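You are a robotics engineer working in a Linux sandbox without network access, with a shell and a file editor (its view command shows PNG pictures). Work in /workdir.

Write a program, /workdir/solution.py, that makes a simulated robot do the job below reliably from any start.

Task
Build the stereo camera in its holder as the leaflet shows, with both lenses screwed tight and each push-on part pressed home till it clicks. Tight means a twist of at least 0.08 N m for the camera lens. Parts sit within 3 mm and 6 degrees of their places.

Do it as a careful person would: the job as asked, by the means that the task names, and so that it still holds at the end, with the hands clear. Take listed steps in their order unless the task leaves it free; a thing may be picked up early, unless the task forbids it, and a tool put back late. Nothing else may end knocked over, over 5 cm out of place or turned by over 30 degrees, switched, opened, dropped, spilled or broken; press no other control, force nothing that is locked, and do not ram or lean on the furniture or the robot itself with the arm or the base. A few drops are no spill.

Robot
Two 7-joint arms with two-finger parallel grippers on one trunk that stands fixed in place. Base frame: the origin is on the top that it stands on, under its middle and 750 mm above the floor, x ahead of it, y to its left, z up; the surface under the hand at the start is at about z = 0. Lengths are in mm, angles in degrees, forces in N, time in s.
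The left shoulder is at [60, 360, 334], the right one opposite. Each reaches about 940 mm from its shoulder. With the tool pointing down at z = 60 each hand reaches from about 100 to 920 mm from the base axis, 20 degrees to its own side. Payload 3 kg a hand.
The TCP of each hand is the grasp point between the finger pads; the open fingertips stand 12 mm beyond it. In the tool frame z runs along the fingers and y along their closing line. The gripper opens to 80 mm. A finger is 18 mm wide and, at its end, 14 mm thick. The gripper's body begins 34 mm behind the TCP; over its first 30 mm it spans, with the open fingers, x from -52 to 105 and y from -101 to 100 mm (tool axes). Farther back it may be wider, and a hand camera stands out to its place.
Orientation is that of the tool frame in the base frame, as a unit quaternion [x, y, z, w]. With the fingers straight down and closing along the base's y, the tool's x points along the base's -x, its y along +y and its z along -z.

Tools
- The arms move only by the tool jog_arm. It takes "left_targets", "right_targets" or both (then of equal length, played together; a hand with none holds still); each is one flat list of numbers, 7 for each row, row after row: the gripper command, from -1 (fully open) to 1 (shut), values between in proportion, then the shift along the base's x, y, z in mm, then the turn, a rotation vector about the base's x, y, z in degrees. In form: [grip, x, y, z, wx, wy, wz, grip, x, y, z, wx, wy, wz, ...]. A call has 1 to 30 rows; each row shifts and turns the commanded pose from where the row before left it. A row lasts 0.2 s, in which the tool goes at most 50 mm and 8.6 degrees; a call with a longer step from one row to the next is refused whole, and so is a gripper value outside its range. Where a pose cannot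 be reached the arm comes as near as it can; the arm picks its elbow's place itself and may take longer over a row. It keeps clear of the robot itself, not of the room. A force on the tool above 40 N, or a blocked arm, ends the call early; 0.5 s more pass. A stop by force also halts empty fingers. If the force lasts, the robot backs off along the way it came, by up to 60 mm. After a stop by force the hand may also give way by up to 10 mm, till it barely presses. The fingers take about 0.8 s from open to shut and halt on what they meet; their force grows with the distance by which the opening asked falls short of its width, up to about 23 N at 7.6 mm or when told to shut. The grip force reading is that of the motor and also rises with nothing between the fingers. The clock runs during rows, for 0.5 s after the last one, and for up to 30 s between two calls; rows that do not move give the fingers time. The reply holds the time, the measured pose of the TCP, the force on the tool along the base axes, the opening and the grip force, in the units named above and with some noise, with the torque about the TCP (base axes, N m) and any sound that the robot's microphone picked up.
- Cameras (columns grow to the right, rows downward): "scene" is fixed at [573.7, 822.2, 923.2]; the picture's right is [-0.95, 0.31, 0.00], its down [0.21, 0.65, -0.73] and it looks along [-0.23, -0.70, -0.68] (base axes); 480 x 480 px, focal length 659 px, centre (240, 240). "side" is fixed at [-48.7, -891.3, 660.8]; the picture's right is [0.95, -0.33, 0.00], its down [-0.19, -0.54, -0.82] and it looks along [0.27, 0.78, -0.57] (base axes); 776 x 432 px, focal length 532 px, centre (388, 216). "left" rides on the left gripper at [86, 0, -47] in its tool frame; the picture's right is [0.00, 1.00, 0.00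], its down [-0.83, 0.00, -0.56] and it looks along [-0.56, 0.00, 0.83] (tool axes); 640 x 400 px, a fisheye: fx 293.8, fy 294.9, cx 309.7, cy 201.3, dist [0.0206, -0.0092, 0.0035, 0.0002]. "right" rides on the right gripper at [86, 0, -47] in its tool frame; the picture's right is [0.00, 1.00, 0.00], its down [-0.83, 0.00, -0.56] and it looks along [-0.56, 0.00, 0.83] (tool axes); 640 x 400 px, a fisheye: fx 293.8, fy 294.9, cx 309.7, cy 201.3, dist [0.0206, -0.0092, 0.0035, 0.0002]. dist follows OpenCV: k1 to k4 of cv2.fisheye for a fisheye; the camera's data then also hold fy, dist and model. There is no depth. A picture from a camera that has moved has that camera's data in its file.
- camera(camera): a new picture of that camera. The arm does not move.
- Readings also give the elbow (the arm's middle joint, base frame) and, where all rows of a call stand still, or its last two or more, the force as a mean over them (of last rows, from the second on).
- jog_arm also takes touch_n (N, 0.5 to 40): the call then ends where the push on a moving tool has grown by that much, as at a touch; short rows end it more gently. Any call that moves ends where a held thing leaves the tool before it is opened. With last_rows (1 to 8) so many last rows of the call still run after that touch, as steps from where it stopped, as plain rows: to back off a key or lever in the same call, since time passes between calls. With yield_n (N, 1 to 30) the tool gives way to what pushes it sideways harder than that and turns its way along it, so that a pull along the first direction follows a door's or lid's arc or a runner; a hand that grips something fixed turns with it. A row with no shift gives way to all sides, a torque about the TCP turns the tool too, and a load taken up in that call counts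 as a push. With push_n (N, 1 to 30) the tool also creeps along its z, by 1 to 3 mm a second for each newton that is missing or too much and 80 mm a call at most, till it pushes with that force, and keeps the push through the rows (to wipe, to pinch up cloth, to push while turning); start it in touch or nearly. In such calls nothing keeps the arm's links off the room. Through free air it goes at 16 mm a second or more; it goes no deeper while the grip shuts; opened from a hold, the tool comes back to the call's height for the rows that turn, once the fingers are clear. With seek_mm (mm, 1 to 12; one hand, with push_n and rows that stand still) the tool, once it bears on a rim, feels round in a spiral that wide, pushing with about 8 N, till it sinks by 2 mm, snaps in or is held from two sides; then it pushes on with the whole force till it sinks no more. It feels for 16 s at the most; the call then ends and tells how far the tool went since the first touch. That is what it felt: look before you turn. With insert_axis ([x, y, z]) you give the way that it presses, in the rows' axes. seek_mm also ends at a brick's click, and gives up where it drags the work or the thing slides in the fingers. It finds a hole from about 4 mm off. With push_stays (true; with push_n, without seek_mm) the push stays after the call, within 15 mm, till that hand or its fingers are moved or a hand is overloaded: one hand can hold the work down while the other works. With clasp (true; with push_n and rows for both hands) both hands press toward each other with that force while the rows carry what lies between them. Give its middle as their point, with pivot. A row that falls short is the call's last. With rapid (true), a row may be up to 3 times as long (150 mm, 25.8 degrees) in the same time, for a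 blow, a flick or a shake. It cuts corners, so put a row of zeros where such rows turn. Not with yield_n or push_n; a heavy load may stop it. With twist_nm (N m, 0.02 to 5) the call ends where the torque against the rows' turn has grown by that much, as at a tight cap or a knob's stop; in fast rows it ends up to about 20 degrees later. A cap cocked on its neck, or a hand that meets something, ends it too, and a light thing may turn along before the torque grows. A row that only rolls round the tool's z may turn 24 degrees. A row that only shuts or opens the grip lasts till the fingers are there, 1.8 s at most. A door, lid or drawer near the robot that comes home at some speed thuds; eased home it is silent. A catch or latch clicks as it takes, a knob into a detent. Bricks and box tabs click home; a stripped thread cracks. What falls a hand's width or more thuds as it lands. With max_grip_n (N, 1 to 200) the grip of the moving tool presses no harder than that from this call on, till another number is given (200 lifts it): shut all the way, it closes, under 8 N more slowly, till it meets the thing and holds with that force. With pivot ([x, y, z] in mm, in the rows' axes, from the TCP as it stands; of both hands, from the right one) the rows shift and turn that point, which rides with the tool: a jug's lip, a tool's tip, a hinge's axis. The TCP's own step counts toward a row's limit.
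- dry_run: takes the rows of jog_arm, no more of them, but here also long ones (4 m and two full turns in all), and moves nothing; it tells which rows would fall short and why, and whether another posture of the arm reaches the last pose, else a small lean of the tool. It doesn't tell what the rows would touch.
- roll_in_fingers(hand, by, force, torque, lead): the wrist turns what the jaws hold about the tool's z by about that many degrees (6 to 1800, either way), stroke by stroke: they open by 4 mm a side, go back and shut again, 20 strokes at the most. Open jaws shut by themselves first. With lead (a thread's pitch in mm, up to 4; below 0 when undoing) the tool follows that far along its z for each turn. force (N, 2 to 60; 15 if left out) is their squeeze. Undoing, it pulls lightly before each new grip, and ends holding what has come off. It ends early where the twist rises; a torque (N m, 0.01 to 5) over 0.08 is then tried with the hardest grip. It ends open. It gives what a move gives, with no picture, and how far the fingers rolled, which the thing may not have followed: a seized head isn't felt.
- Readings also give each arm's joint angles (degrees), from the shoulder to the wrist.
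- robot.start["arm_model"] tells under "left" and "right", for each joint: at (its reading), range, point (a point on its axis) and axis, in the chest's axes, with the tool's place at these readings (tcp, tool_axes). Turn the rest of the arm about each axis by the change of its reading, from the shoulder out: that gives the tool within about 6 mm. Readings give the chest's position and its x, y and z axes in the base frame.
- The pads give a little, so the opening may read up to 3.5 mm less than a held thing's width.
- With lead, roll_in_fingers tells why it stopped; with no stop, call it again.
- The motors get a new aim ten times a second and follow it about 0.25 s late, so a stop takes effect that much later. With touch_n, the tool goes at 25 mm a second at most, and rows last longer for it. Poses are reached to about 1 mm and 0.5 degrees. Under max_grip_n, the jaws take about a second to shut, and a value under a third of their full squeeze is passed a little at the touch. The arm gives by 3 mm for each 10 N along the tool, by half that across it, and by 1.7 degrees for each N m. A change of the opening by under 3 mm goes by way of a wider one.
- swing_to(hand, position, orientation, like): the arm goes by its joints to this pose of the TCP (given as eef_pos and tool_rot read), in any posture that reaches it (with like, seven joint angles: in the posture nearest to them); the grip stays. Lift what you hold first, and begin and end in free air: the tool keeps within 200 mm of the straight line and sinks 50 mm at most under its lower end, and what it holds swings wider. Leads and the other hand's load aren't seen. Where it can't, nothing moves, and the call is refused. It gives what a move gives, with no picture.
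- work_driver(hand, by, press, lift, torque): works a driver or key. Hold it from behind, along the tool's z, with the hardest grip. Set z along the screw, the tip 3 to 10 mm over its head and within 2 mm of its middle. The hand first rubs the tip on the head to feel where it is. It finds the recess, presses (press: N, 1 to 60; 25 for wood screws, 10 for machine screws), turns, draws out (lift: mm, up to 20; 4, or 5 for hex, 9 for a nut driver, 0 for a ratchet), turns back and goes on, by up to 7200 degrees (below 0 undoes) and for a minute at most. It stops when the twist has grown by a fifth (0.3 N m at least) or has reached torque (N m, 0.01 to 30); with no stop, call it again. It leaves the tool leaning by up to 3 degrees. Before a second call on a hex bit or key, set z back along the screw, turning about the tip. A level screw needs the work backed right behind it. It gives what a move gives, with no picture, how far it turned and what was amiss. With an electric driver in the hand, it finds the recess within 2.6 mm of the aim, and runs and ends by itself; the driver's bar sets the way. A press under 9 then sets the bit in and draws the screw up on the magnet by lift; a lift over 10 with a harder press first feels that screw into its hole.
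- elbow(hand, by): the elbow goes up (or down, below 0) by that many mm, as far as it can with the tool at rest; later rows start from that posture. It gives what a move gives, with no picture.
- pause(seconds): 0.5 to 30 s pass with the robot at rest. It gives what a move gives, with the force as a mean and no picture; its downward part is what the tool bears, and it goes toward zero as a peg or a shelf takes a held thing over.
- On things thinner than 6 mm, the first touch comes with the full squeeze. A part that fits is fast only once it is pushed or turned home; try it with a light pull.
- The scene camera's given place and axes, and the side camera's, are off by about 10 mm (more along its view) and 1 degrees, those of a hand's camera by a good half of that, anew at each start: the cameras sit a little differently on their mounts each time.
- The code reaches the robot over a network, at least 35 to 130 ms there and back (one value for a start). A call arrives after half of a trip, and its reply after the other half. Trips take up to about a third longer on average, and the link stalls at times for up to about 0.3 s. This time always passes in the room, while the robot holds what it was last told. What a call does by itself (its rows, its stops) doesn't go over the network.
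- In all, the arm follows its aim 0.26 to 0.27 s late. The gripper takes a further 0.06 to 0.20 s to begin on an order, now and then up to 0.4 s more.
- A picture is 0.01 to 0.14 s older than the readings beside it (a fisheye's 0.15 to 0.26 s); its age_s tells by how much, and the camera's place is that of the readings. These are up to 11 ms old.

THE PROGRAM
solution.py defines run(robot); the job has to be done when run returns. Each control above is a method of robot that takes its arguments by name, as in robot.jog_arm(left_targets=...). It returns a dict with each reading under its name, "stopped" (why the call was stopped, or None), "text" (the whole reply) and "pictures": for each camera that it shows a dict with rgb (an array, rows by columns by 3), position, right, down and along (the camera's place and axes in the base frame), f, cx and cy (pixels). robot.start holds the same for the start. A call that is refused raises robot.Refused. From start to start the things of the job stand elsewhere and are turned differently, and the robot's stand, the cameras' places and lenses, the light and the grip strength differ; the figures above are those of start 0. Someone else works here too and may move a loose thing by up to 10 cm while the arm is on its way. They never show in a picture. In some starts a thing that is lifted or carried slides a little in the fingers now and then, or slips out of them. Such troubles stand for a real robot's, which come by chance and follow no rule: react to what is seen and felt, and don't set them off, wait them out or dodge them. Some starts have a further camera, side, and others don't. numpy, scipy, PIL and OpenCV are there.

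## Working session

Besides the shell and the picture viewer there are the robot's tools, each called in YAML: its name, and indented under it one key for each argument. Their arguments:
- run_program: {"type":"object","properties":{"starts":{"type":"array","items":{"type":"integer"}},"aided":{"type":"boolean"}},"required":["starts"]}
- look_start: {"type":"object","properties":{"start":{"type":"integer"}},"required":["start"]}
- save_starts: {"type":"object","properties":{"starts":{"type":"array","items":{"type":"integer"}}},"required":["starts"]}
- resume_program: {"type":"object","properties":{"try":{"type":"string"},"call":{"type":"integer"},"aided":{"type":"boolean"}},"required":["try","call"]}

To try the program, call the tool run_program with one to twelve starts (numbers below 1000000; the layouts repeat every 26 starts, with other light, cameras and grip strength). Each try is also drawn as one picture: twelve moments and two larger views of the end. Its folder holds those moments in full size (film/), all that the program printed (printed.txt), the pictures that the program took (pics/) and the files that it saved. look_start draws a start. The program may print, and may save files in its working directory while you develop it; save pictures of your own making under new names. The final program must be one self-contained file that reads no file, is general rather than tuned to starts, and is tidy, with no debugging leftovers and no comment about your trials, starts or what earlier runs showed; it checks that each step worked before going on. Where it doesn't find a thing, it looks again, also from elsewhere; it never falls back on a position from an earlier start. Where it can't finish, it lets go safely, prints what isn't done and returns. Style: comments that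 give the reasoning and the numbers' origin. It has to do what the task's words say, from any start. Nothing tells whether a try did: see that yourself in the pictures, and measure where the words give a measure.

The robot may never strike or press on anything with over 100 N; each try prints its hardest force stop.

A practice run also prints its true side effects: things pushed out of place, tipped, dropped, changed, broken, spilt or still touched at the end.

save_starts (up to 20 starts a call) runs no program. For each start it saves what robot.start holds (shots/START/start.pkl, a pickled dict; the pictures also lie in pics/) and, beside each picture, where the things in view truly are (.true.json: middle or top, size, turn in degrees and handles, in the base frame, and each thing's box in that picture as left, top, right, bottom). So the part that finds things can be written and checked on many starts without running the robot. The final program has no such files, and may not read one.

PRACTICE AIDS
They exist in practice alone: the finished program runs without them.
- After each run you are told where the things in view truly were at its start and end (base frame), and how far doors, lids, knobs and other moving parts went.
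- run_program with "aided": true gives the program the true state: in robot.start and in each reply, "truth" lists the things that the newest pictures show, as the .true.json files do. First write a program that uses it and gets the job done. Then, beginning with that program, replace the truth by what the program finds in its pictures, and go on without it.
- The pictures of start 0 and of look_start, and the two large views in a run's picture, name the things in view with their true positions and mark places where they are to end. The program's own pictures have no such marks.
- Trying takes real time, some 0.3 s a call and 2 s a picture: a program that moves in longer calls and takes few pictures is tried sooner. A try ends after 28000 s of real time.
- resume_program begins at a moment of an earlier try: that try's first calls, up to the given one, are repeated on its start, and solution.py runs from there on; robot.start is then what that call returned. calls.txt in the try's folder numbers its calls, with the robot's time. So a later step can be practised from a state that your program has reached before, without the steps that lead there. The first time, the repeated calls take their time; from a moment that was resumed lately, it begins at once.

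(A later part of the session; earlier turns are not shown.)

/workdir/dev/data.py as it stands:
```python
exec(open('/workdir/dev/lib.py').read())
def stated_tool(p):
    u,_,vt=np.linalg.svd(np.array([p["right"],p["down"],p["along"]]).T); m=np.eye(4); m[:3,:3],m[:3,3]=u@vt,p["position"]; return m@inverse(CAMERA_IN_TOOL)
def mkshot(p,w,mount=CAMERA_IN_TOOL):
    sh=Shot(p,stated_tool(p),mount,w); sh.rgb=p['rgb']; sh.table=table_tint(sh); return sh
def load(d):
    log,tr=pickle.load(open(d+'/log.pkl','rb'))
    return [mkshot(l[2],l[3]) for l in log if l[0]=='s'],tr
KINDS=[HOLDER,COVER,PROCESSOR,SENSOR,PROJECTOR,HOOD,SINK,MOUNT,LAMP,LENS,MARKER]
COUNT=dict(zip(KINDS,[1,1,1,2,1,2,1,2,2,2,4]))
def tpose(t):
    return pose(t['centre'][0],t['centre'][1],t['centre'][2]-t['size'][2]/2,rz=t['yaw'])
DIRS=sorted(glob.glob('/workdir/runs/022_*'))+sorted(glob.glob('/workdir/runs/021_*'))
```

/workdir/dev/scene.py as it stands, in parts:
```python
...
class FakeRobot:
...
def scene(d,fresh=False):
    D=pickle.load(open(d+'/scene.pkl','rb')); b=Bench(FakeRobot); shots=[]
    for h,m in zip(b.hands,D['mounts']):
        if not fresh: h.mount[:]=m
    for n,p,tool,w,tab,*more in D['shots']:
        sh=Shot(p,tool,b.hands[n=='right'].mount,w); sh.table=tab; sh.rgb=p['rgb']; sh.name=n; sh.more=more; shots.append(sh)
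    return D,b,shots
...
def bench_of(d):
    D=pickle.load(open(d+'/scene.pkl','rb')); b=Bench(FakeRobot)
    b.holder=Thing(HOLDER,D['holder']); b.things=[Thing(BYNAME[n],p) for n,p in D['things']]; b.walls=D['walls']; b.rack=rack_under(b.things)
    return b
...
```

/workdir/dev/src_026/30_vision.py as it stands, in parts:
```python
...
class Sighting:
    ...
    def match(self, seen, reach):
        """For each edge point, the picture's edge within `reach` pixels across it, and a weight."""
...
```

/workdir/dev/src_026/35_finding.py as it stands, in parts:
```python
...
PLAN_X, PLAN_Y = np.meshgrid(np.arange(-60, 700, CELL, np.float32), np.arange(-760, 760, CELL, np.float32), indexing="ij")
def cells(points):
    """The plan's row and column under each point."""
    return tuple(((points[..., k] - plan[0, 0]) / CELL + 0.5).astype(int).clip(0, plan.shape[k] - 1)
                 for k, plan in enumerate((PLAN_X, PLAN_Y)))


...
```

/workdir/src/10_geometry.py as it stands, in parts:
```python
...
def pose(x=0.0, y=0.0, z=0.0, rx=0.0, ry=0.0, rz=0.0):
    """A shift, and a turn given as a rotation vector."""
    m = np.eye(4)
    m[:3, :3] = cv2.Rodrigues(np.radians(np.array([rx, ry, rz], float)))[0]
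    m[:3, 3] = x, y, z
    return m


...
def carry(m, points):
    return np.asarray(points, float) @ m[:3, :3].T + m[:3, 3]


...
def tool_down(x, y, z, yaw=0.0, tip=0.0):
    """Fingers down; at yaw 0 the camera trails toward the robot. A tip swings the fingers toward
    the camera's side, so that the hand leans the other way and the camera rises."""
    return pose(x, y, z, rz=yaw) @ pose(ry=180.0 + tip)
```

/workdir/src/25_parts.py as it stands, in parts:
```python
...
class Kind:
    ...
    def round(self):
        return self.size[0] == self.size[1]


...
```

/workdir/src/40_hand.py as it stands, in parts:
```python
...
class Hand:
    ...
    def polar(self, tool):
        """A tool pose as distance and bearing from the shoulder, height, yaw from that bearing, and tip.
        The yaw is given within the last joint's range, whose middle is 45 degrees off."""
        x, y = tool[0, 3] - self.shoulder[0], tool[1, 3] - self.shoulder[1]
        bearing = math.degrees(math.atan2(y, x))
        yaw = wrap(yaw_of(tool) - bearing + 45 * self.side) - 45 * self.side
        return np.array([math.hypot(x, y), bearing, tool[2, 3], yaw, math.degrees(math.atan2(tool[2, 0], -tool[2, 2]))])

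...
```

```bash
cd /workdir && cat dev/scene.py dev/tab.py dev/vplan.py | head -120
```

```text
exec(open('/workdir/dev/data.py').read())
class FakeRobot:
    start=pickle.load(open('/workdir/shots/0/start.pkl','rb'))
def scene(d,fresh=False):
    D=pickle.load(open(d+'/scene.pkl','rb')); b=Bench(FakeRobot); shots=[]
    for h,m in zip(b.hands,D['mounts']):
        if not fresh: h.mount[:]=m
    for n,p,tool,w,tab,*more in D['shots']:
        sh=Shot(p,tool,b.hands[n=='right'].mount,w); sh.table=tab; sh.rgb=p['rgb']; sh.name=n; sh.more=more; shots.append(sh)
    return D,b,shots
def recal(b,shots,verbose=True):
    far=[s for s in shots if s.tool[2,3]>250]
    H=finds(far[:6],HOLDER,(PLAN_X>100)&(PLAN_X<520),2)[0][1]; out=[]
    for h in b.hands:
        mine=[min([s for s in far[:6] if s.name==h.name],key=lambda s:apart(s.camera,H))]+[s for s in shots if s.name==h.name and s.tool[2,3]<250]
        P=calibrate_on_holder(mine,H); d=inverse(CAMERA_IN_TOOL)@h.mount; out.append(P)
        if verbose: print('CAL',h.name,len(mine),P[:3,3],'%.2f'%yaw_of(P),d[:3,3],turn_between(np.eye(4),d))
    return out
BYNAME={k.name:k for k in KINDS}
def bench_of(d):
    D=pickle.load(open(d+'/scene.pkl','rb')); b=Bench(FakeRobot)
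    b.holder=Thing(HOLDER,D['holder']); b.things=[Thing(BYNAME[n],p) for n,p in D['things']]; b.walls=D['walls']; b.rack=rack_under(b.things)
    return b
def fmt(s): return '%s y%d t%d s%d h%d o%d c%.1f'%(s.hand.name[0],s.hand.polar(s.tool)[3],*s.grasp.hold[:3],s.opening-s.grasp.width,s.cost)
import sys,glob,re,numpy as np,collections
np.set_printoptions(suppress=True,precision=1,linewidth=200)
num=lambda s:[float(x) for x in re.findall(r'-?\d+\.?\d*(?:e-?\d+)?',s)]
T=collections.defaultdict(list)
for d in sorted(sum([glob.glob('/workdir/runs/%s_*'%a) for a in sys.argv[1].split(',')],[])):
    cur=None
    for l in open(d+'/spy.txt'):
        if '# PLAN' in l: cur=dict(run=d.split('_start')[-1],plan=re.sub(r'\[.*?\]','',l.split('PLAN')[1]).strip(),seek=0)
        if cur is None: continue
        if 'seek_mm' in l: cur['seek']+=1
        if '# truth in hand' in l: cur['truth']=num(l)[:3]
        if '# refit' in l: cur['refit']=num(l)[:5]
        if '# sunk' in l: cur['sunk']=num(l)
        if '# clicks' in l: cur['clicks']=num(l)[0]
        if '# SEATED' in l: cur['fit']=num(l); T[l.split('SEATED')[1].split('gap')[0].strip()].append(cur); cur=None
for k,v in T.items():
    S=np.array([c['sunk'][:4] for c in v]); F=np.array([c['fit'][:8] for c in v])
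    print(k,len(v),'gap %.1f±%.1f'%(S[:,0].mean(),S[:,0].std()),'off rms %.2f max %.1f'%(np.sqrt((S[:,1:3]**2).sum(1).mean()),np.hypot(*S[:,1:3].T).max()),'stalls',np.bincount(S[:,3].astype(int)),'seeks',sum(c['seek'] for c in v),'clicks',np.bincount([int(c['clicks']) for c in v]),'| fit z %.1f±%.1f tilt max %.1f share min %.2f'%(F[:,3].mean(),F[:,3].std(),np.hypot(F[:,4],F[:,5]).max(),F[:,7].min()))
    for c in v:
        if c['sunk'][3]>=int(sys.argv[2]) or abs(c['sunk'][0])>2 or c['fit'][7]<.6 or abs(c['fit'][3])>1.6: print('     ',c['run'],c['plan'][len(k):][-26:],'sunk',np.array(c['sunk']),'refit',np.array(c['refit']),'truth',np.array(c.get('truth',0)),'fit',np.array(c['fit'][1:6]),c['fit'][7])
exec(open('/workdir/dev/scene.py').read())
import time
def reach(self,s):
    pts=carry(s.tool,hand_points(s.opening)); return np.linalg.norm(pts[:,None,:2]-COLUMNS,axis=2).min()>=103
Planner.reachable=reach
for d in sys.argv[1:]:
    b=bench_of(d); P=Planner(b); out=[]; t0=time.time(); nrel=0
    def show(tag,thing,plan): out.append(tag+'%s%s: '%(thing.kind.name.split()[-1],thing.place[:2,3].round())+' > '.join(map(fmt,plan[1:]))+' via %s'%plan[2].place[:2,3].round())
    for st in STEPS:
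        if st.kind is LENS:
            for t in b.loose(LAMP,HOOD):
                while P.shut_in_later(t):
                    th,plan=t,P.aside(t)
                    if plan is P.NO_PLAN: th,plan=P.unblock(t)
                    if plan is P.NO_PLAN: out.append('!! shut in %s'%t.place[:2,3].round()); break
                    show('EARLY ',th,plan); th.place=plan[2].place; nrel+=1
        for _ in range(12):
            seats=b.empty_seats(st)
            if not seats: break
            try: thing,plan=P.next_move(st.kind,seats)
            except Trouble as e:
                things=b.loose(st.kind); out.append('!!%s %s'%(e,[t.place[:2,3].round() for t in things])); thing=things[0]; thing.place=seats.pop(); thing.seated=True; continue
            nrel+=len(plan)>3
            if plan[0]>6 or thing.kind is not st.kind: show('',thing,plan)
            thing.place=plan[2].place; thing.seated=len(plan)==3
    print(d[-7:],b.holder.place[:2,3].round(),'%.0fs'%(time.time()-t0),'relays',nrel); [print('    ',o) for o in out]; sys.stdout.flush()
```

```bash
cd /workdir && sed -n 755,782p runs/028_start98/spy.txt | cut -c1-260; echo; sed -n 745,768p runs/028_start99/spy.txt | cut -c1-260; cat runs/028_start98/printed.txt | tail -40
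```

```text
   # held [-0.65 -0.04 -0.3 ] [0.16 0.02 0.2 ]
   # bias [ 0.11 -0.    0.08] [-0.    0.08 -0.  ] share 0.97
590 dry left 15 every row is in reach
591 jog l 19 g1.00  t1079 [249.3  67.  119.9] yaw-60 tip0 F [ 0.2  0.6 -1.6] w 40.7 q [ 22  -8  38 165  14  22 -12] 
592 camera left
   # truth in hand [-131.09  -75.86   42.16] tilt 0 yaw 81
   # load [ 0.18  0.04 -0.04] [-0.  0. -0.] share 0.94
   # load [ 0.18  0.04 -0.04] [-0.  0. -0.] share 0.94
   # refit camera cover [ 0.36 -0.05 -0.21  0.15] share 0.91 [0.1  0.11 0.19 0.07]
593 jog l 1 g1.00  t1080 [249.5  65.2 115.7] yaw-60 tip-0 F [ 0.3  0.1 -1.2] w 40.7 q [ 21  -6  39 165  12  20 -11] 
594 jog l 2 g1.00 {'touch_n': 5} t1082 [248.2  65.2 110.1] yaw-60 tip-0 F [ 0.4 -0.1 -0.1] w 40.7 q [ 21  -5  39 165  10  19  -9] 
595 jog l 1 g1.00 {'touch_n': 5} t1082 [248.4  65.4 106.9] yaw-60 tip0 F [-0.5 -0.1  0.4] w 40.7 q [ 20  -4  40 165   8  19  -8] 
596 jog l 5 g1.00 {'touch_n': 5} t1084 [250.   63.9  93.5] yaw-60 tip-0 F [ 2.  -1.2 -0.1] w 40.7 q [ 18   0  40 165  -1  15  -2] 
597 jog l 5 g1.00 {'touch_n': 5} t1086 [247.8  65.9  81.6] yaw-60 tip-0 F [-0.1  0.5  1.4] w 40.7 q [ 18   4  37 165 -10  12   5] stopped in row 5 (left hand): the force on the tool changed by as much as w
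598 jog l 3 g1.00 {'touch_n': 5} t1087 [247.8  65.9  81.7] yaw-60 tip-0 F [-0.1 -0.4  0.9] w 40.7 q [ 18   4  37 165 -10  12   5] stopped in row 2 (left hand): the force on the tool changed by as much as w
599 jog l 2 g1.00 {'touch_n': 5} t1088 [247.9  65.9  81.7] yaw-60 tip-0 F [-0.3  0.1 -0.8] w 40.7 q [ 18   4  37 165 -10  12   5] stopped in row 2 (left hand): the force on the tool changed by as much as w
600 jog l 10 g1.00 {'push_n': 8, 'seek_mm': 4, 'insert_axis': [0, 0, -1]} t1094 [249.1  65.8  77.5] yaw-59 tip0 F [ 2.  -2.5 -0.7] w 40.6 q [ 19   5  35 164 -15  12   9] the left tool went since the first touch: [1.1, 0.3, -3.8] | heard: snap | stopped in row 
601 jog l 6 g1.00 {'touch_n': 14.0} t1096 [249.   65.9  77.4] yaw-59 tip0 F [0.3 0.5 2.4] w 40.8 q [ 19   5  35 164 -15  12   9] heard: pop | stopped in row 4 (left hand): the force on the tool changed by as much as w
   # sunk gap -0.30 off [0.22 0.73] stalls 2
   # clicks 1
602 jog l 1 g-0.30  t1097 [249.   65.8  77.4] yaw-59 tip0 F [0.3 0.  0.2] w 51.5 q [ 19   5  35 164 -15  12   9] 
603 jog l 3 g-0.30  t1099 [248.1  64.5 123.8] yaw-59 tip0 F [-0.5 -1.  -0.1] w 51.5 q [ 21  -8  41 165  14  22 -11] 
604 camera left
   # SEATED lens hood gap -0.30 [-0.65  0.   -0.6  -0.05 -0.23 -0.  ] share 0.95 [0.25 0.19 0.22 0.33 0.32 2.  ]
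605 jog l 23 g-0.30  t1106 [367.6 454.8 597.9] yaw17 tip-0 F [ 0.4 -0.2  1.1] w 51.5 q [-16 -36  -1 113   0 103   0] 
606 dry right 18 every row is in reach
607 dry right 23 every row is in reach
   # PLAN tracking marker [ 430.58 -289.43] r y-55 t0 s0 h29 o16 c0.7 > r y35 t0 s0 h29 o10 c0.2 [232.21 110.92]

565 jog r 9 g1.00  t1125 [248.6 115.7 118.2] yaw75 tip-0 F [ 0.3 -0.3 -0.3] w 41.5 q [ 16  24  50 134 -34  35  17] 
566 camera right
   # truth in hand [-1.74  0.25  0.12] tilt 1 yaw -72
   # load [ 0.08 -0.01 -0.04] [-0.    0.13 -0.  ] share 0.94
   # load [ 0.08 -0.01 -0.04] [-0.    0.13 -0.  ] share 0.94
   # refit camera cover [ 0.97  0.26 -0.28 -0.13] share 0.95 [0.08 0.14 0.16 0.08]
567 jog r 1 g1.00  t1126 [249.4 114.3 116.9] yaw75 tip0 F [ 0.7 -0.5 -0.5] w 41.5 q [ 16  24  50 134 -33  35  17] 
568 jog r 2 g1.00 {'touch_n': 5} t1127 [249.4 114.1 112. ] yaw75 tip-0 F [ 1.1 -0.3 -0.1] w 41.5 q [ 16  25  49 134 -34  34  17] 
569 jog r 2 g1.00 {'touch_n': 5} t1128 [249.2 114.5 107.2] yaw75 tip0 F [-0.4  0.2  0.6] w 41.5 q [ 18  26  48 133 -36  34  18] 
570 jog r 5 g1.00 {'touch_n': 5} t1130 [249.5 114.2  93.2] yaw74 tip-0 F [-0.4  0.6  0.3] w 41.5 q [ 19  28  46 133 -38  32  20] 
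571 jog r 5 g1.00 {'touch_n': 5} t1132 [250.5 115.7  82.3] yaw75 tip0 F [0.  0.4 0.8] w 41.5 q [ 21  29  44 132 -39  32  21] stopped in row 5 (right hand): the force on the tool changed by as much as 
572 jog r 3 g1.00 {'touch_n': 5} t1133 [250.  115.7  82.3] yaw75 tip0 F [0.  0.5 1.4] w 41.5 q [ 21  29  44 132 -39  32  21] stopped in row 3 (right hand): the force on the tool changed by as much as 
573 jog r 3 g1.00 {'touch_n': 5} t1134 [249.9 115.5  82.3] yaw75 tip0 F [ 0.3 -0.1  1.2] w 41.5 q [ 21  29  44 132 -39  32  21] stopped in row 3 (right hand): the force on the tool changed by as much as 
574 jog r 10 g1.00 {'push_n': 8, 'seek_mm': 4, 'insert_axis': [0, 0, -1]} t1138 [249.6 113.4  78.2] yaw74 tip-1 F [1.4 0.2 1. ] w 41.5 q [ 21  29  43 133 -40  30  22] the right tool went since the first touch: [-0.5, -2.0, -3.8] | heard: snap | stopped in row 
575 jog r 6 g1.00 {'touch_n': 14.0} t1139 [249.5 113.4  78.1] yaw75 tip-1 F [-0.6 -0.4  0.4] w 41.5 q [ 21  29  43 133 -40  30  22] heard: pop | stopped in row 5 (right hand): the force on the tool changed by as much as 
   # sunk gap -0.10 off [ 0.09 -1.14] stalls 2
   # clicks 1
576 jog r 1 g-0.30  t1141 [249.5 113.5  78. ] yaw75 tip-1 F [-0.3 -0.1  1. ] w 51.6 q [ 21  29  43 133 -40  30  22] 
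577 jog r 3 g-0.30  t1142 [249.  113.9 122.9] yaw74 tip-1 F [-1.6  0.2  0. ] w 51.6 q [ 16  23  50 134 -32  34  16] 
578 camera right
   # SEATED lens hood gap -0.10 [-0.13 -0.48 -0.73  0.15 -0.23 -0.  ] share 1.00 [0.27 0.14 0.2  0.28 0.27 2.  ]
579 jog r 30 g-0.30  t1150 [ 386.1 -428.7  569.2] yaw-11 tip-0 F [-0.5  0.1  0.5] w 51.6 q [-32 -38  12 118   8  99 -10] 
580 jog r 3 g-0.30  t1152 [ 366.  -454.4  599.6] yaw-17 tip-0 F [-0.1  0.2 -0.5] w 51.6 q [-34 -38  10 113   6 104  -8] 
581 dry right 18 every row is in reach
the fingers met something on their way down to the tracking marker; looking again
```

```bash
cd /workdir && for d in runs/02[5678]_*; do s=$(grep -c "# PLAN" $d/spy.txt); p=$(grep -v "^$" $d/printed.txt | head -3 | cut -c1-100 | tr '\n' ';'); echo "$d plans $s slid $(grep -c SLID $d/spy.txt) left $(grep -c 'left the tool' $d/spy.txt) :: $p"; done
```

```text
runs/025_start79 plans 0 slid 0 left 0 :: 
runs/025_start81 plans 0 slid 0 left 0 :: 
runs/025_start82 plans 0 slid 0 left 0 :: 
runs/025_start83 plans 0 slid 0 left 0 :: 
runs/025_start84 plans 0 slid 0 left 0 :: 
runs/025_start85 plans 0 slid 0 left 0 :: 
runs/025_start86 plans 0 slid 0 left 0 :: 
runs/025_start89 plans 0 slid 0 left 0 :: 
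runs/025_start90 plans 0 slid 0 left 0 :: 
runs/025_start91 plans 0 slid 0 left 0 :: 
runs/025_start92 plans 0 slid 0 left 0 :: 
runs/025_start93 plans 0 slid 0 left 0 :: 
runs/026_start94 plans 18 slid 0 left 0 :: the lens mount is no longer where it was; looking again;
runs/026_start95 plans 9 slid 0 left 0 :: 
runs/027_start95 plans 0 slid 0 left 0 :: {'left': {'at': [35.62, 29.69, 3.41, 87.48, -1.9, 62.88, 39.47], 'range': [[-164.0, 164.0], [-99.0, ;left -180 (23, 'left hand would fall short: row 21, 22, 23 (row 21: the arm would meet the other arm;left -165 (23, 'left hand would fall short: row 21, 22, 23 (row 21: the arm would meet the other arm;
runs/028_start100 plans 21 slid 1 left 0 :: 
runs/028_start101 plans 18 slid 0 left 0 :: 
runs/028_start102 plans 0 slid 0 left 0 :: 
runs/028_start103 plans 13 slid 0 left 0 :: 
runs/028_start105 plans 3 slid 0 left 2 :: 
runs/028_start116 plans 21 slid 2 left 0 :: 
runs/028_start117 plans 0 slid 0 left 0 :: 
runs/028_start121 plans 4 slid 0 left 0 :: 
runs/028_start96 plans 19 slid 1 left 0 :: 
runs/028_start97 plans 18 slid 2 left 0 :: 
runs/028_start98 plans 19 slid 2 left 0 :: the fingers met something on their way down to the tracking marker; looking again;
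runs/028_start99 plans 21 slid 2 left 0 :: the processor module is no longer where it was; looking again;
```

```bash
cd /workdir && grep -n -B14 -A8 "met something\|stopped in row" runs/028_start98/spy.txt | awk 'NR>0' | grep -n -A22 "PLAN tracking" | cut -c1-250 | head -70
```

```text
436:890-   # PLAN tracking marker [ 444.77 -397.01] r y5 t-15 s0 h29 o16 c0.3 > r y102 t-15 s0 h29 o10 c2.4 [ 266.94 -130.97]
437-891-679 dry right 18 every row is in reach
438-892-680 jog r 25 g0.20  t1223 [ 445.4 -394.9   81.3] yaw-0 tip-15 F [-0.1  0.  -0.2] w 32.4 q [  6  12   3 154  89  -3 -80] 
439-893-681 camera right
440-894-   # locate tracking marker [ 441.28 -396.9 ] moved [-3.49  0.1 ] yaw 0.0 share 0.89
441-895-682 jog r 5 g0.20 {'touch_n': 6} t1224 [ 442.9 -397.8   60.2] yaw0 tip-15 F [-1.8  0.3 -0.4] w 32.4 q [   6   16    1  148  110   -2 -103] 
442-896:683 jog r 5 g0.20 {'touch_n': 6} t1226 [ 441.9 -397.3   51.6] yaw0 tip-15 F [0.6 0.3 0.2] w 32.4 q [  10   18   -3  146  116   -1 -109] the right forearm leant on something, up to 13 N | stopped in row 4 (right hand): the arm was blocked; the
443-897-684 jog r 24 g0.20  t1232 [ 366.7 -453.   600.7] yaw-17 tip-0 F [ 0.6  0.2 -0.2] w 32.4 q [-11 -37  -4 113  -2 103   3] 
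444-898-685 jog l 16 g0.90  t1236 [328.3 468.5 309.7] yaw0 tip34 F [-0.5  0.5  0.2] w 4.0 q [-13 -23  -3 144 -10  92 -12] 
445-899-686 camera left
446-900-687 jog l 11 g0.90  t1239 [443.  279.3 310.5] yaw-0 tip34 F [-0.1  0.8  0.2] w 4.0 q [ -1  -4  10 125   6  93   7] 
447-901-688 camera left
448-902-689 jog l 9 g0.90  t1241 [328.1  93.  309.3] yaw-0 tip34 F [-0.6 -0.2 -0.9] w 4.0 q [ 12 -12  22 133  22  88  26] 
449-903-690 camera left
450-904-691 jog l 21 g0.90  t1246 [366.5 453.2 599.6] yaw17 tip0 F [ 0.2 -0.9  0. ] w 4.0 q [ -8 -37  -5 113  -3 104   4] 
451---
452-924-   # locate tracking marker [ 440.91 -397.11] moved [-0.45 -0.04] yaw 0.0 share 0.80
453-925-   # held [ 0.51 -0.3  -0.03] [ 0.04 -0.07  0.34]
454-926-   # bias [-0.1  -0.17  0.19] [ 0.  -0.3  0. ] share 0.76
455-927-709 dry right 15 every row is in reach
456-928-710 jog r 27 g1.00  t1281 [ 267.1 -131.7  102.1] yaw150 tip-15 F [-0.1 -0.2 -0.2] w 14.6 q [  39   -6    8  168   37   27 -137] 
457-929-711 camera right
458-930-   # truth in hand [-0.75 -0.61 -0.18] tilt 0 yaw -83
```

```bash
cd /workdir && grep -h "leant\|blocked" runs/*/spy.txt | cut -c1-330 | head; cat > /tmp/fk.py <<'E'
exec(open('/workdir/dev/scene.py').read())
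st=FakeRobot.start
print(st['arm_model']['right'])
def fk(name,q):
    m=st['arm_model'][name]; T=pose(*st['chest position']); out=[]
    for a,p,ax,qq in zip(m['at'],m['point'],m['axis'],q):
        out.append((carry(T,p),T[:3,:3]@ax))
        R=pose(0,0,0,*(np.array(ax)*(qq-a))); T=T@pose(*p)@R@pose(*(-np.array(p)))
    return out,carry(T,m['tcp'])
o,t=fk('right',[10,18,-3,146,116,-1,-109])
for x in o: print(x)
print(t)
b=bench_of('/workdir/runs/028_start98')
for y in range(-560,-200,20):
    j=cells(np.array([0,y,0.]))[1]; i=np.argmax(b.walls[:,j]>0); print(y,PLAN_X[i,j],end='; ')
E
python /tmp/fk.py
```

```text
150 jog r 20 g-0.20  t327 [ 85.1 180.4  70.8] yaw116 tip-29 F [0.4 0.8 0.1] w 48.5 q [ 44  34  42 141  18 -12 -58] stopped in row 18 (right hand): the arm was blocked (arm near the robot's b
<run_path>.Trouble: the right hand was stopped on its way: stopped in row 18 (right hand): the arm was blocked (arm near the robot's body); the commanded pose is now the measured one
683 jog r 5 g0.20 {'touch_n': 6} t1226 [ 441.9 -397.3   51.6] yaw0 tip-15 F [0.6 0.3 0.2] w 32.4 q [  10   18   -3  146  116   -1 -109] the right forearm leant on something, up to 13 N | stopped in row 4 (right hand): the arm was blocked; the commanded pose is n
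{'at': [-34.51, -41.15, 4.18, 160.08, 3.14, 61.03, -32.91], 'range': [[-164.0, 164.0], [-99.0, 99.0], [-164.0, 164.0], [6.0, 174.0], [-164.0, 164.0], [-33.0, 179.0], [-209.0, 119.0]], 'point': [[60.0, -360.0, 0.0], [60.0, -360.0, 0.0], [-111.3, -242.2, 238.0], [-56.9, -272.3, 292.1], [261.2, -472.6, 178.2], [261.2, -472.6, 178.2], [335.1, -520.4, 71.2]], 'axis': [[0.0, 0.0, 1.0], [0.5666, 0.824, 0.0], [-0.5422, 0.3728, 0.753], [0.5199, 0.8529, -0.0479], [0.7347, -0.4751, -0.4843], [0.543, 0.8397, 0.0], [0.0001, 0.0, -1.0]], 'slides': [False, False, False, False, False, False, False], 'tcp': [335.1, -520.4, -28.8], 'tool_axes': [[-1.0, -0.0004, -0.0001], [-0.0004, 1.0, 0.0], [0.0001, 0.0, -1.0]]}
(array([  59.9, -360.1,  334. ]), array([0., 0., 1.]))
(array([  59.9, -360.1,  334. ]), array([-0.17,  0.98,  0.  ]))
(array([ 156.14, -343.13,  634.52]), array([0.3 , 0.05, 0.95]))
(array([ 233.97, -333.77,  609.11]), array([-0.12,  0.99, -0.02]))
(array([ 418.55, -316.3 ,  262.83]), array([ 0.28,  0.02, -0.96]))
(array([ 418.55, -316.3 ,  262.83]), array([ 0.91, -0.32,  0.26]))
(array([ 420.12, -399.31,  151.92]), array([ 0.27,  0.  , -0.96]))
[ 447.17 -399.08   55.65]
-560 620.0; -540 620.0; -520 620.0; -500 620.0; -480 614.0; -460 494.0; -440 494.0; -420 494.0; -400 494.0; -380 494.0; -360 496.0; -340 496.0; -320 496.0; -300 496.0; -280 496.0; -260 496.0; -240 496.0; -220 496.0; 
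```

```bash
cd /workdir && ls runs/028_start98/film runs/028_start98/pics | head -40; ls shots | head -40
```

```text
runs/028_start98/film:
00_0s.png
01_45s.png
02_80s.png
03_180s.png
04_231s.png
05_323s.png
06_408s.png
07_568s.png
08_709s.png
09_974s.png
10_1141s.png
11_1299s.png

runs/028_start98/pics:
000_left.json
000_left.png
000_right.json
000_right.png
000_scene.json
000_scene.png
000_side.json
000_side.png
007_left.json
007_left.png
009_left.json
009_left.png
012_left.json
012_left.png
017_right.json
017_right.png
020_right.json
020_right.png
022_right.json
022_right.png
026_right.json
026_right.png
030_right.json
030_right.png
033_right.json
0
1
10
11
12
13
14
15
16
17
18
19
2
20
21
22
23
24
25
3
4
5
6
7
8
9
```

```bash
cd /workdir && cat > /tmp/fk2.py <<'E'
exec(open('/workdir/dev/scene.py').read())
import glob
st=FakeRobot.start
def fk(name,q):
    m=st['arm_model'][name]; T=pose(*st['chest position']); out=[]
    for a,p,ax,qq in zip(m['at'],m['point'],m['axis'],q):
        out.append((carry(T,p),T[:3,:3]@ax))
        R=pose(0,0,0,*(np.array(ax)*(qq-a))); T=T@pose(*p)@R@pose(*(-np.array(p)))
    return out,carry(T,m['tcp'])
rows=[]
for d in sorted(glob.glob('/workdir/runs/028_*'))+['/workdir/runs/026_start94']:
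    try: b=bench_of(d)
    except Exception: continue
    for l in open(d+'/spy.txt'):
        m=re.match(r'\d+ jog (.) 1 g1.00  t\d+ \[(.*?)\] yaw(\S+) tip(\S+) .* q \[(.*?)\]',l)
        if not m: continue
        p=np.array(m[2].split(),float); q=np.array(m[5].split(),float)
        if p[2]>60 or p[0]<330: continue
        name='left' if m[1]=='l' else 'right'; o,t=fk(name,q); W,a=o[5]
        h=b.hands[name=='right']; pol=h.polar(tool_down(*p,float(m[3]),float(m[4])))
        best=[]
        for sgn in (1,-1):
            c=W+sgn*a*90
            near=(b.walls>0); dd=np.sqrt((PLAN_X-c[0])**2+(PLAN_Y-c[1])**2+np.maximum(0,c[2]-b.walls)**2)[near&(PLAN_X<610)].min()
            best.append(dd)
        rows.append((min(best),d[-3:],name[0],p,pol[[0,3,4]].round(),q.astype(int),np.round(best)))
rows.sort(key=lambda r:r[0])
for r in rows[:22]: print(*r[1:])
print(len(rows))
E
python /tmp/fk2.py
```

```text
116 l [ 453.5 -206.1   35.4] [689.  40.  -0.] [ 24  57  38  89 -43  49  64] [ 36. 212.]
t96 l [372.9 -76.3  36.3] [537. -31.  15.] [ 29  37  27 117 -33  48  -6] [ 50. 229.]
t94 l [369.6 -68.8  35.7] [529. -45.  15.] [ 12  44  45 118 -53  55  -6] [ 53. 233.]
t98 r [ 441.4 -396.8   35.1] [383.   6. -15.] [  24   22  -16  146  119    4 -109] [ 66. 231.]
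t98 l [ 422.5 -234.6   39.7] [696.  14.  -0.] [ 38  52  24  88 -27  45  29] [ 69. 241.]
100 r [418.7 121.6  16. ] [601.  -6. -15.] [ 39  40  10 120 -44   9  42] [244.  74.]
t96 r [356.5 120.3  14. ] [564.  16.  -0.] [ 34  39  22 120 -32  27   7] [254.  74.]
t94 r [411.4 277.3  17.9] [728. -26. -30.] [ 61  53  -3  93 -58  12  79] [197.  75.]
t98 r [ 437.6 -361.3   35.5] [378. 135.  15.] [ -2  18  -6 150 -94   7 -49] [255.  79.]
t98 l [ 414.9 -175.1   40.5] [642.  -4.  -0.] [ 32  45  25 104 -29  38  15] [ 80. 253.]
t94 l [358.  132.1  13.9] [375.   7.  -0.] [  3  24  22 152 -59  10  52] [ 81. 258.]
103 r [420.1 -36.7  40.5] [484.   3.  -0.] [  6  29  30 136 -40  23  25] [252.  82.]
100 l [ 408.7 -287.2   39.9] [735.   2.  -0.] [ 43  60  26  75 -29  52  16] [ 86. 261.]
116 r [ 443.6 -170.2   35.5] [428. -56.  -0.] [-14  25  32 146 -47  18  91] [241.  87.]
103 l [379.8 409.8  16.3] [324. -99.  15.] [-23  18   8 157 -83  16 -24] [ 87. 264.]
101 l [ 377.  -181.1   39.9] [627.  -0.  -0.] [ 40  42  20 108 -24  35  15] [ 88. 263.]
t98 r [372.5 227.4  14.5] [665.  34.  -0.] [ 39  52  25  96 -31  40 -16] [270.  90.]
t99 l [ 375.5 -228.8   35.5] [668.   2.  -0.] [ 26  56  41  95 -48  48  28] [ 95. 274.]
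t96 l [ 412.8 -285.8   39.3] [736.   1.  -0.] [ 49  57  17  76 -19  49  11] [ 95. 265.]
t94 l [ 419.7 -414.4   35.1] [854.   5. -30.] [ 45  80  37  53 -63  31  33] [ 99. 249.]
103 r [376.7 231.   35.8] [671.  29.  -0.] [ 33  52  32  95 -37  44  -8] [278.  99.]
116 r [409.4 -48.4  40.3] [468.  18.  -0.] [  7  27  29 140 -38  20   9] [270. 102.]
81
```

```bash
cd /workdir && grep -n -B9 -A4 "left the tool" runs/028_start105/spy.txt | cut -c1-330 | head -30; python - <<'E'
import pickle
D=pickle.load(open('/workdir/runs/028_start105/scene.pkl','rb'))
for t in D['truth']:
    if 'proj' in t['name']: print(t)
E
grep -h -B3 "SLID" runs/028_*/spy.txt | grep -v "^--" | cut -c1-120 | grep "truth\|SLID"; grep -n "no longer" -r runs/*/printed.txt; grep -B3 -A2 "locate processor" runs/028_start99/spy.txt | head -20 | cut -c1-200
```

```text
127-107 jog l 5 g0.15 {'touch_n': 6} t220 [234.2 586.2  50.6] yaw60 tip30 F [ 0.1 -0.4 -0.7] w 34.5 q [-68  12  13 155   1  44   5] 
128-108 jog l 6 g0.15 {'touch_n': 6} t222 [232.9 588.3  23.4] yaw60 tip30 F [-0.4 -0.2 -0.3] w 34.5 q [-70  17  14 154  -3  39   7] 
129-109 jog l 1 g0.15  t223 [232.2 586.8  23.5] yaw60 tip30 F [ 0.7  1.3 -0.2] w 34.5 q [-70  17  14 154  -3  39   7] 
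130-110 jog l 1 g1.00  t224 [232.3 586.9  23.5] yaw60 tip30 F [0.8 0.6 0.5] w 17.0 q [-70  17  14 154  -3  39   7] 
131-111 camera left
132-   # locate pattern projector [232.2  587.26] moved [-0.79  0.09] yaw -0.0 share 0.89
133-   # held [ 0.03  0.27 -0.56] [ 0.05 -0.13 -0.22]
134-   # bias [ 0.89  0.01 -0.42] [ 0.   -0.57 -0.  ] share 0.90
135-112 dry left 19 every row is in reach
136:113 jog l 26 g1.00  t226 [315.3 516.3  76.5] yaw36 tip30 F [0.5 1.4 0.4] w 0.0 q [-58   8  24 154  -3  49   6] stopped in row 8 (left hand): the held thing left the tool; the commanded p
137-   # FAILED Traceback (most recent call last):
138-  File "solution.py", line 1594, in run
139-    try: B.build(); say('DONE')
140-         ~~~~~~~^^
--
149-    ~~~~~~~~~~~~~~~~~~~~~~~~~~~~~~~~~~~~~~~~~~~~~~~~~~~~~~~~~~~~~~~~~~~~~~~~~~^^^^^^^^^^^^^^^^^^^^^^^^^
150-  File "solution.py", line 1444, in fit_in
151-    self.bench.travel(hand, shifted(put.tool @ slip, z=step.entry + 15), thing, put.leeway)
152-    ~~~~~~~~~~~~~~~~~^^^^^^^^^^^^^^^^^^^^^^^^^^^^^^^^^^^^^^^^^^^^^^^^^^^^^^^^^^^^^^^^^^^^^^
153-  File "solution.py", line 994, in travel
154-    hand.follow(self.way(hand, goal, load))
155-    ~~~~~~~~~~~^^^^^^^^^^^^^^^^^^^^^^^^^^^^
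156-  File "solution.py", line 743, in follow
157-    raise Trouble(f"the {self.name} hand was stopped on its way: {self.reply['stopped']}")
158:<run_path>.Trouble: the left hand was stopped on its way: stopped in row 8 (left hand): the held thing left the tool; the commanded pose is now the measured one
159-
160-114 camera left
161-115 camera right
162-   # REAL 377 cpu 51
{'name': 'pattern projector', 'centre': [233.0, 587.0, 17.0], 'size': [18.0, 18.0, 34.0], 'yaw': -67.0, 'tilt': 0, 'foot_top_z': [0.0, 34.0]}
{'name': 'pattern projector', 'centre': [233.0, 588.0, 17.0], 'size': [18.0, 18.0, 34.0], 'yaw': -67.0, 'tilt': 0, 'foot_top_z': [0.0, 34.0]}
{'name': 'pattern projector', 'centre': [268.0, 609.0, 9.0], 'size': [18.0, 18.0, 34.0], 'yaw': -59.0, 'tilt': 90, 'foot_top_z': [-3.0, 21.0]}
   # truth in hand [ 0.19  0.46 -0.48] tilt 0 yaw 89
   # SLID [ 1.37  0.07 -1.09]
   # truth in hand [-1.6  -0.38  5.1 ] tilt 1 yaw 0
   # SLID [-1.99  0.03  4.66]
   # truth in hand [-0.01  0.14  0.35] tilt 0 yaw 59
   # SLID [-3.82 -0.05  3.54]
   # truth in hand [-3.85  0.19  2.05] tilt 1 yaw 84
   # SLID [-5.11  0.17  2.52]
   # truth in hand [-0.99 -0.29  0.17] tilt 1 yaw 74
   # SLID [ 1.23  0.03 -0.87]
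   # truth in hand [-0.74  0.5   4.76] tilt 2 yaw -0
   # SLID [-0.36  0.02  4.75]
   # truth in hand [ 0.62 -0.33 -0.35] tilt 1 yaw -0
   # SLID [-0.09  0.05  0.56]
   # truth in hand [-1.73  0.04  3.59] tilt 2 yaw -84
   # SLID [-3.51  0.23  5.1 ]
   # truth in hand [-0.69 -0.67 -0.12] tilt 0 yaw 83
   # SLID [ 1.28  0.02 -1.08]
   # truth in hand [ 61.11 -16.47  20.53] tilt 6 yaw -78
   # SLID [ 1.17  0.   -0.95]
runs/026_start94/printed.txt:1:the lens mount is no longer where it was; looking again
runs/028_start99/printed.txt:1:the processor module is no longer where it was; looking again
60 jog l 30 g-0.92  t136 [193.6 433.4  63.4] yaw-7 tip40 F [-0.1  0.9  0.9] w 76.6 q [-51   0  34 174 -21  46  -4] 
61 jog l 1 g-0.92  t137 [193.7 433.5  63.5] yaw-7 tip40 F [-0.3 -0.4 -0.3] w 76.6 q [-51   0  34 174 -21  46  -4] 
62 camera left
   # locate processor module [184.92 433.71] moved [-0.71 -0.32] yaw -112.0 share 0.88
63 jog l 5 g-0.92 {'touch_n': 6} t139 [192.7 432.   42.1] yaw-7 tip40 F [-0.2  0.  -0.3] w 76.6 q [-52   8  31 172 -31  43   4] 
64 jog l 5 g-0.92 {'touch_n': 6} t141 [191.4 433.1  16.6] yaw-7 tip40 F [ 0.1 -0.4 -0.2] w 76.6 q [-50  16  25 169 -42  41  12] 
65 jog l 1 g-0.92  t142 [192.4 433.6  17.3] yaw-7 tip40 F [-0.6  0.5  0. ] w 76.6 q [-50  16  25 169 -41  41  12] 
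66 jog l 1 g1.00  t143 [192.5 433.7  17.5] yaw-7 tip40 F [0.1 0.1 0.5] w 53.2 q [-50  16  25 169 -41  41  12] 
67 camera left
   # locate processor module [183.02 433.19] moved [-1.9  -0.52] yaw -112.7 share 0.15
   # held [-0.37 -0.92 -0.29] [-0.   -0.08  0.33]
   # bias [ 2.38 -0.11 -0.89] [0.   1.13 0.  ] share 0.15
--
78 dry right 18 every row is in reach
79 jog r 25 g-0.75  t174 [199.3 -72.4  58.3] yaw119 tip0 F [0.4 0.6 0.2] w 70.6 q [ 26   8  29 167 -32   7 -33] 
80 camera right
   # locate processor module [194.78 -67.49] moved [-4.86  5.53] yaw -134.8 share 0.95
81 jog r 25 g-0.75  t180 [ 366.  -454.   599.9] yaw-17 tip-0 F [-0.2  0.2  0.3] w 70.6 q [-32 -37   8 113   6 104  -7] 
82 jog l 20 g0.90  t185 [330.6 470.8 307.2] yaw-0 tip34 F [-0.2  0.9  0.2] w 4.5 q [-47 -26  29 144  -1  90 -24] 
--
```

```bash
cd /workdir && grep -n -B22 -A16 "SLID \[-5.11" runs/028_*/spy.txt | cut -d- -f2- | cut -c1-200; sed -n '/^66 jog/,/^80 cam/p' runs/028_start99/spy.txt | cut -c1-200; python - <<'E'
import cv2,numpy as np
a=[cv2.imread('/workdir/runs/028_start99/pics/%03d_left.png'%i) for i in (62,67)]
cv2.imwrite('/workdir/v/m.png',np.hstack(a))
E
```

```text
676-503 dry left 27 every row is in reach
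677-504 dry left 19 every row is in reach
678-505 dry left 27 every row is in reach
679-   # PLAN tracking marker [ 398.98 -400.12] l y-9 t-30 s0 h29 o16 c2.3 > l y-46 t-30 s0 h29 o10 c1.6 [ 233.06 -230.96]
680-506 dry left 19 every row is in reach
681-507 jog l 30 g0.20  t1013 [ 465.5 -321.8  268. ] yaw-68 tip-27 F [ 0.1 -0.9  0.1] w 31.6 q [ 36  39  28  86 -21  33   2] 
682-508 jog l 9 g0.20  t1016 [ 397.8 -400.6   80.7] yaw-75 tip-30 F [0.2 0.1 0.5] w 31.6 q [ 49  64  22  71 -29  20   4] 
683-509 camera left
684-   # locate tracking marker [ 398.26 -398.86] moved [-0.72  1.26] yaw 0.0 share 0.84
685-510 jog l 5 g0.20 {'touch_n': 6} t1017 [ 399.8 -398.9   59. ] yaw-75 tip-30 F [-0.5 -0.3  0. ] w 31.6 q [ 49  66  22  69 -29  19   4] 
686-511 jog l 5 g0.20 {'touch_n': 6} t1019 [ 398.2 -398.1   35. ] yaw-75 tip-30 F [ 0.7  0.6 -0.5] w 31.6 q [ 50  69  21  68 -29  18   4] 
687-512 jog l 1 g1.00  t1020 [ 398.2 -398.    34.9] yaw-75 tip-30 F [0.5 0.2 0. ] w 14.7 q [ 50  69  21  68 -29  18   4] 
688-513 camera left
689-   # locate tracking marker [ 397.74 -395.92] moved [-0.52  2.94] yaw 0.0 share 0.64
690-   # held [ 1.79  0.09 -1.15] [-0.02  0.08 -0.11]
691-   # bias [-0.29 -0.03  0.11] [ 0.  -1.4  0. ] share 0.61
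692-514 dry left 12 every row is in reach
693-515 jog l 13 g1.00  t1024 [ 232.1 -233.1  102.2] yaw-120 tip-30 F [ 0.7  0.6 -0.3] w 14.7 q [ 16  48  51 123 -37  13 -32] 
694-516 camera left
695-   # truth in hand [-3.85  0.19  2.05] tilt 1 yaw 84
696-   # load [-2.26  0.14  1.25] [0.  1.9 0. ] share 0.67
697-   # load [-5.11  0.17  2.52] [ 0.    4.13 -0.  ] share 0.75
5.11  0.17  2.52]
699-   # refit camera cover [ 0.17 -0.5   0.13  0.04] share 1.00 [0.46 0.16 0.09 0.11]
700-517 jog l 3 g1.00  t1025 [ 233.6 -228.8   95.6] yaw-120 tip-33 F [-0.4  1.3 -1.1] w 14.7 q [ 14  50  51 124 -38   9 -34] 
701-518 jog l 1 g1.00  t1026 [ 234.7 -228.9   95.4] yaw-120 tip-34 F [1.  0.3 0.6] w 14.7 q [ 13  51  52 124 -38   9 -35] 
702-519 jog l 2 g1.00 {'touch_n': 5} t1027 [ 234.  -228.    91.8] yaw-120 tip-34 F [-0.7  0.   0.3] w 14.7 q [ 14  51  51 124 -39   7 -34] 
703-520 jog l 2 g1.00 {'touch_n': 5} t1028 [ 235.2 -228.6   86.4] yaw-120 tip-34 F [-0.6  0.  -1.1] w 14.7 q [ 14  52  51 124 -39   8 -35] 
704-521 jog l 5 g1.00 {'touch_n': 5} t1030 [ 234.3 -228.3   75.5] yaw-120 tip-34 F [ 1.1 -0.4  0.1] w 14.7 q [ 15  53  49 123 -39   6 -35] stopped in row 5 (left hand): the force on the tool changed b
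705-522 jog l 6 g1.00 {'touch_n': 14.0} t1032 [ 233.3 -228.9   75. ] yaw-120 tip-35 F [-0.2 -2.6  1. ] w 14.7 q [ 16  53  48 123 -40   6 -35] stopped in row 6 (left hand): the force on the tool change
706-   # sunk gap 0.89 off [-0.92 -0.86] stalls 0
707-   # clicks 0
708-523 jog l 1 g0.35  t1032 [ 232.8 -227.6   75. ] yaw-120 tip-34 F [0.5 0.2 0.8] w 26.5 q [ 15  52  49 123 -39   6 -35] 
709-524 jog l 3 g0.35  t1034 [ 232.9 -229.9  120.4] yaw-120 tip-34 F [-0.3 -0.1  0. ] w 26.5 q [ 10  49  56 125 -37  11 -35] 
710-525 camera left
711-   # SEATED tracking marker gap 0.89 [-0.09 -0.16  0.39  1.96 -1.12  0.  ] share 1.00 [0.39 0.38 0.23 1.18 1.78 2.  ]
712-526 jog l 30 g0.35  t1041 [407.1 410.9 552.1] yaw3 tip-4 F [-0.4 -0.2  0.2] w 26.5 q [-130   50  147  120  -27  100   24] 
713-527 jog l 4 g0.35  t1043 [365.2 456.3 600.8] yaw17 tip0 F [ 0.1 -0.7 -0.4] w 26.5 q [-135   49  149  111  -24  112   31] 
714-528 swi l 1 g0.00 {'hand': 'left', 'position': [366.0175219081713, 453.55894551127574, 600.0], 'like': [-17.0, -38.0, 0.0, 113.0, 0.0, 105.0, 0.0], 'orientation': [-0.14780941112961063, 0.98901586
66 jog l 1 g1.00  t143 [192.5 433.7  17.5] yaw-7 tip40 F [0.1 0.1 0.5] w 53.2 q [-50  16  25 169 -41  41  12] 
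67 camera left
   # locate processor module [183.02 433.19] moved [-1.9  -0.52] yaw -112.7 share 0.15
   # held [-0.37 -0.92 -0.29] [-0.   -0.08  0.33]
   # bias [ 2.38 -0.11 -0.89] [0.   1.13 0.  ] share 0.15
68 dry left 27 every row is in reach
69 jog l 30 g1.00  t150 [248.3 -52.1  53.5] yaw-43 tip40 F [ 0.  -0.8 -0.5] w 53.2 q [ 14  48  49 115 -22  72  36] 
70 jog l 4 g1.00  t152 [206.3 -78.4  33.7] yaw-45 tip40 F [-0.1 -0.3 -0.5] w 53.2 q [ 20  52  48 113 -23  71  39] 
71 jog l 7 g1.00 {'touch_n': 2} t154 [205.6 -77.7  17.5] yaw-45 tip40 F [ 0.9 -0.4  0.3] w 53.2 q [ 21  54  47 113 -24  70  39] stopped in row 7 (left hand): the force on the tool changed by as much a
72 jog l 1 g-0.92  t155 [205.6 -77.7  17.4] yaw-45 tip40 F [-0.4  0.4  0.1] w 76.5 q [ 21  54  47 113 -24  70  39] 
73 jog l 3 g-0.92  t156 [205.9 -77.2  62.3] yaw-45 tip40 F [-0.9  0.6 -0.7] w 76.5 q [ 18  48  50 114 -20  73  38] 
74 jog l 30 g-0.92  t163 [430.6 461.3 351.9] yaw28 tip19 F [-1.5 -0.5  0.2] w 76.5 q [-53 -22  32 132  13  85   0] 
75 jog l 18 g-0.92  t167 [ 59.7 677.7 601.8] yaw90 tip0 F [-1.1  0.4  0.7] w 76.5 q [-83 -37  -4 113  -2 104   3] 
76 dry right 18 every row is in reach
77 dry right 25 every row is in reach
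   # PLAN processor module [199.63 -73.02] r y55 t0 s0 h14 o16 c0.8 > r y108 t0 s0 h14 o10 c1.0 [249.38 190.27]
78 dry right 18 every row is in reach
79 jog r 25 g-0.75  t174 [199.3 -72.4  58.3] yaw119 tip0 F [0.4 0.6 0.2] w 70.6 q [ 26   8  29 167 -32   7 -33] 
80 camera right[ WARN:0@0.019] global loadsave.cpp:275 findDecoder imread_('/workdir/runs/028_start99/pics/062_left.png'): can't open/read file: check file path/integrity
[ WARN:0@0.019] global loadsave.cpp:275 findDecoder imread_('/workdir/runs/028_start99/pics/067_left.png'): can't open/read file: check file path/integrity
Traceback (most recent call last):
  File "<stdin>", line 3, in <module>
cv2.error: OpenCV(4.12.0) :-1: error: (-5:Bad argument) in function 'imwrite'
> Overload resolution failed:
>  - img data type = object is not supported
>  - Expected Ptr<cv::UMat> for argument 'img'
```

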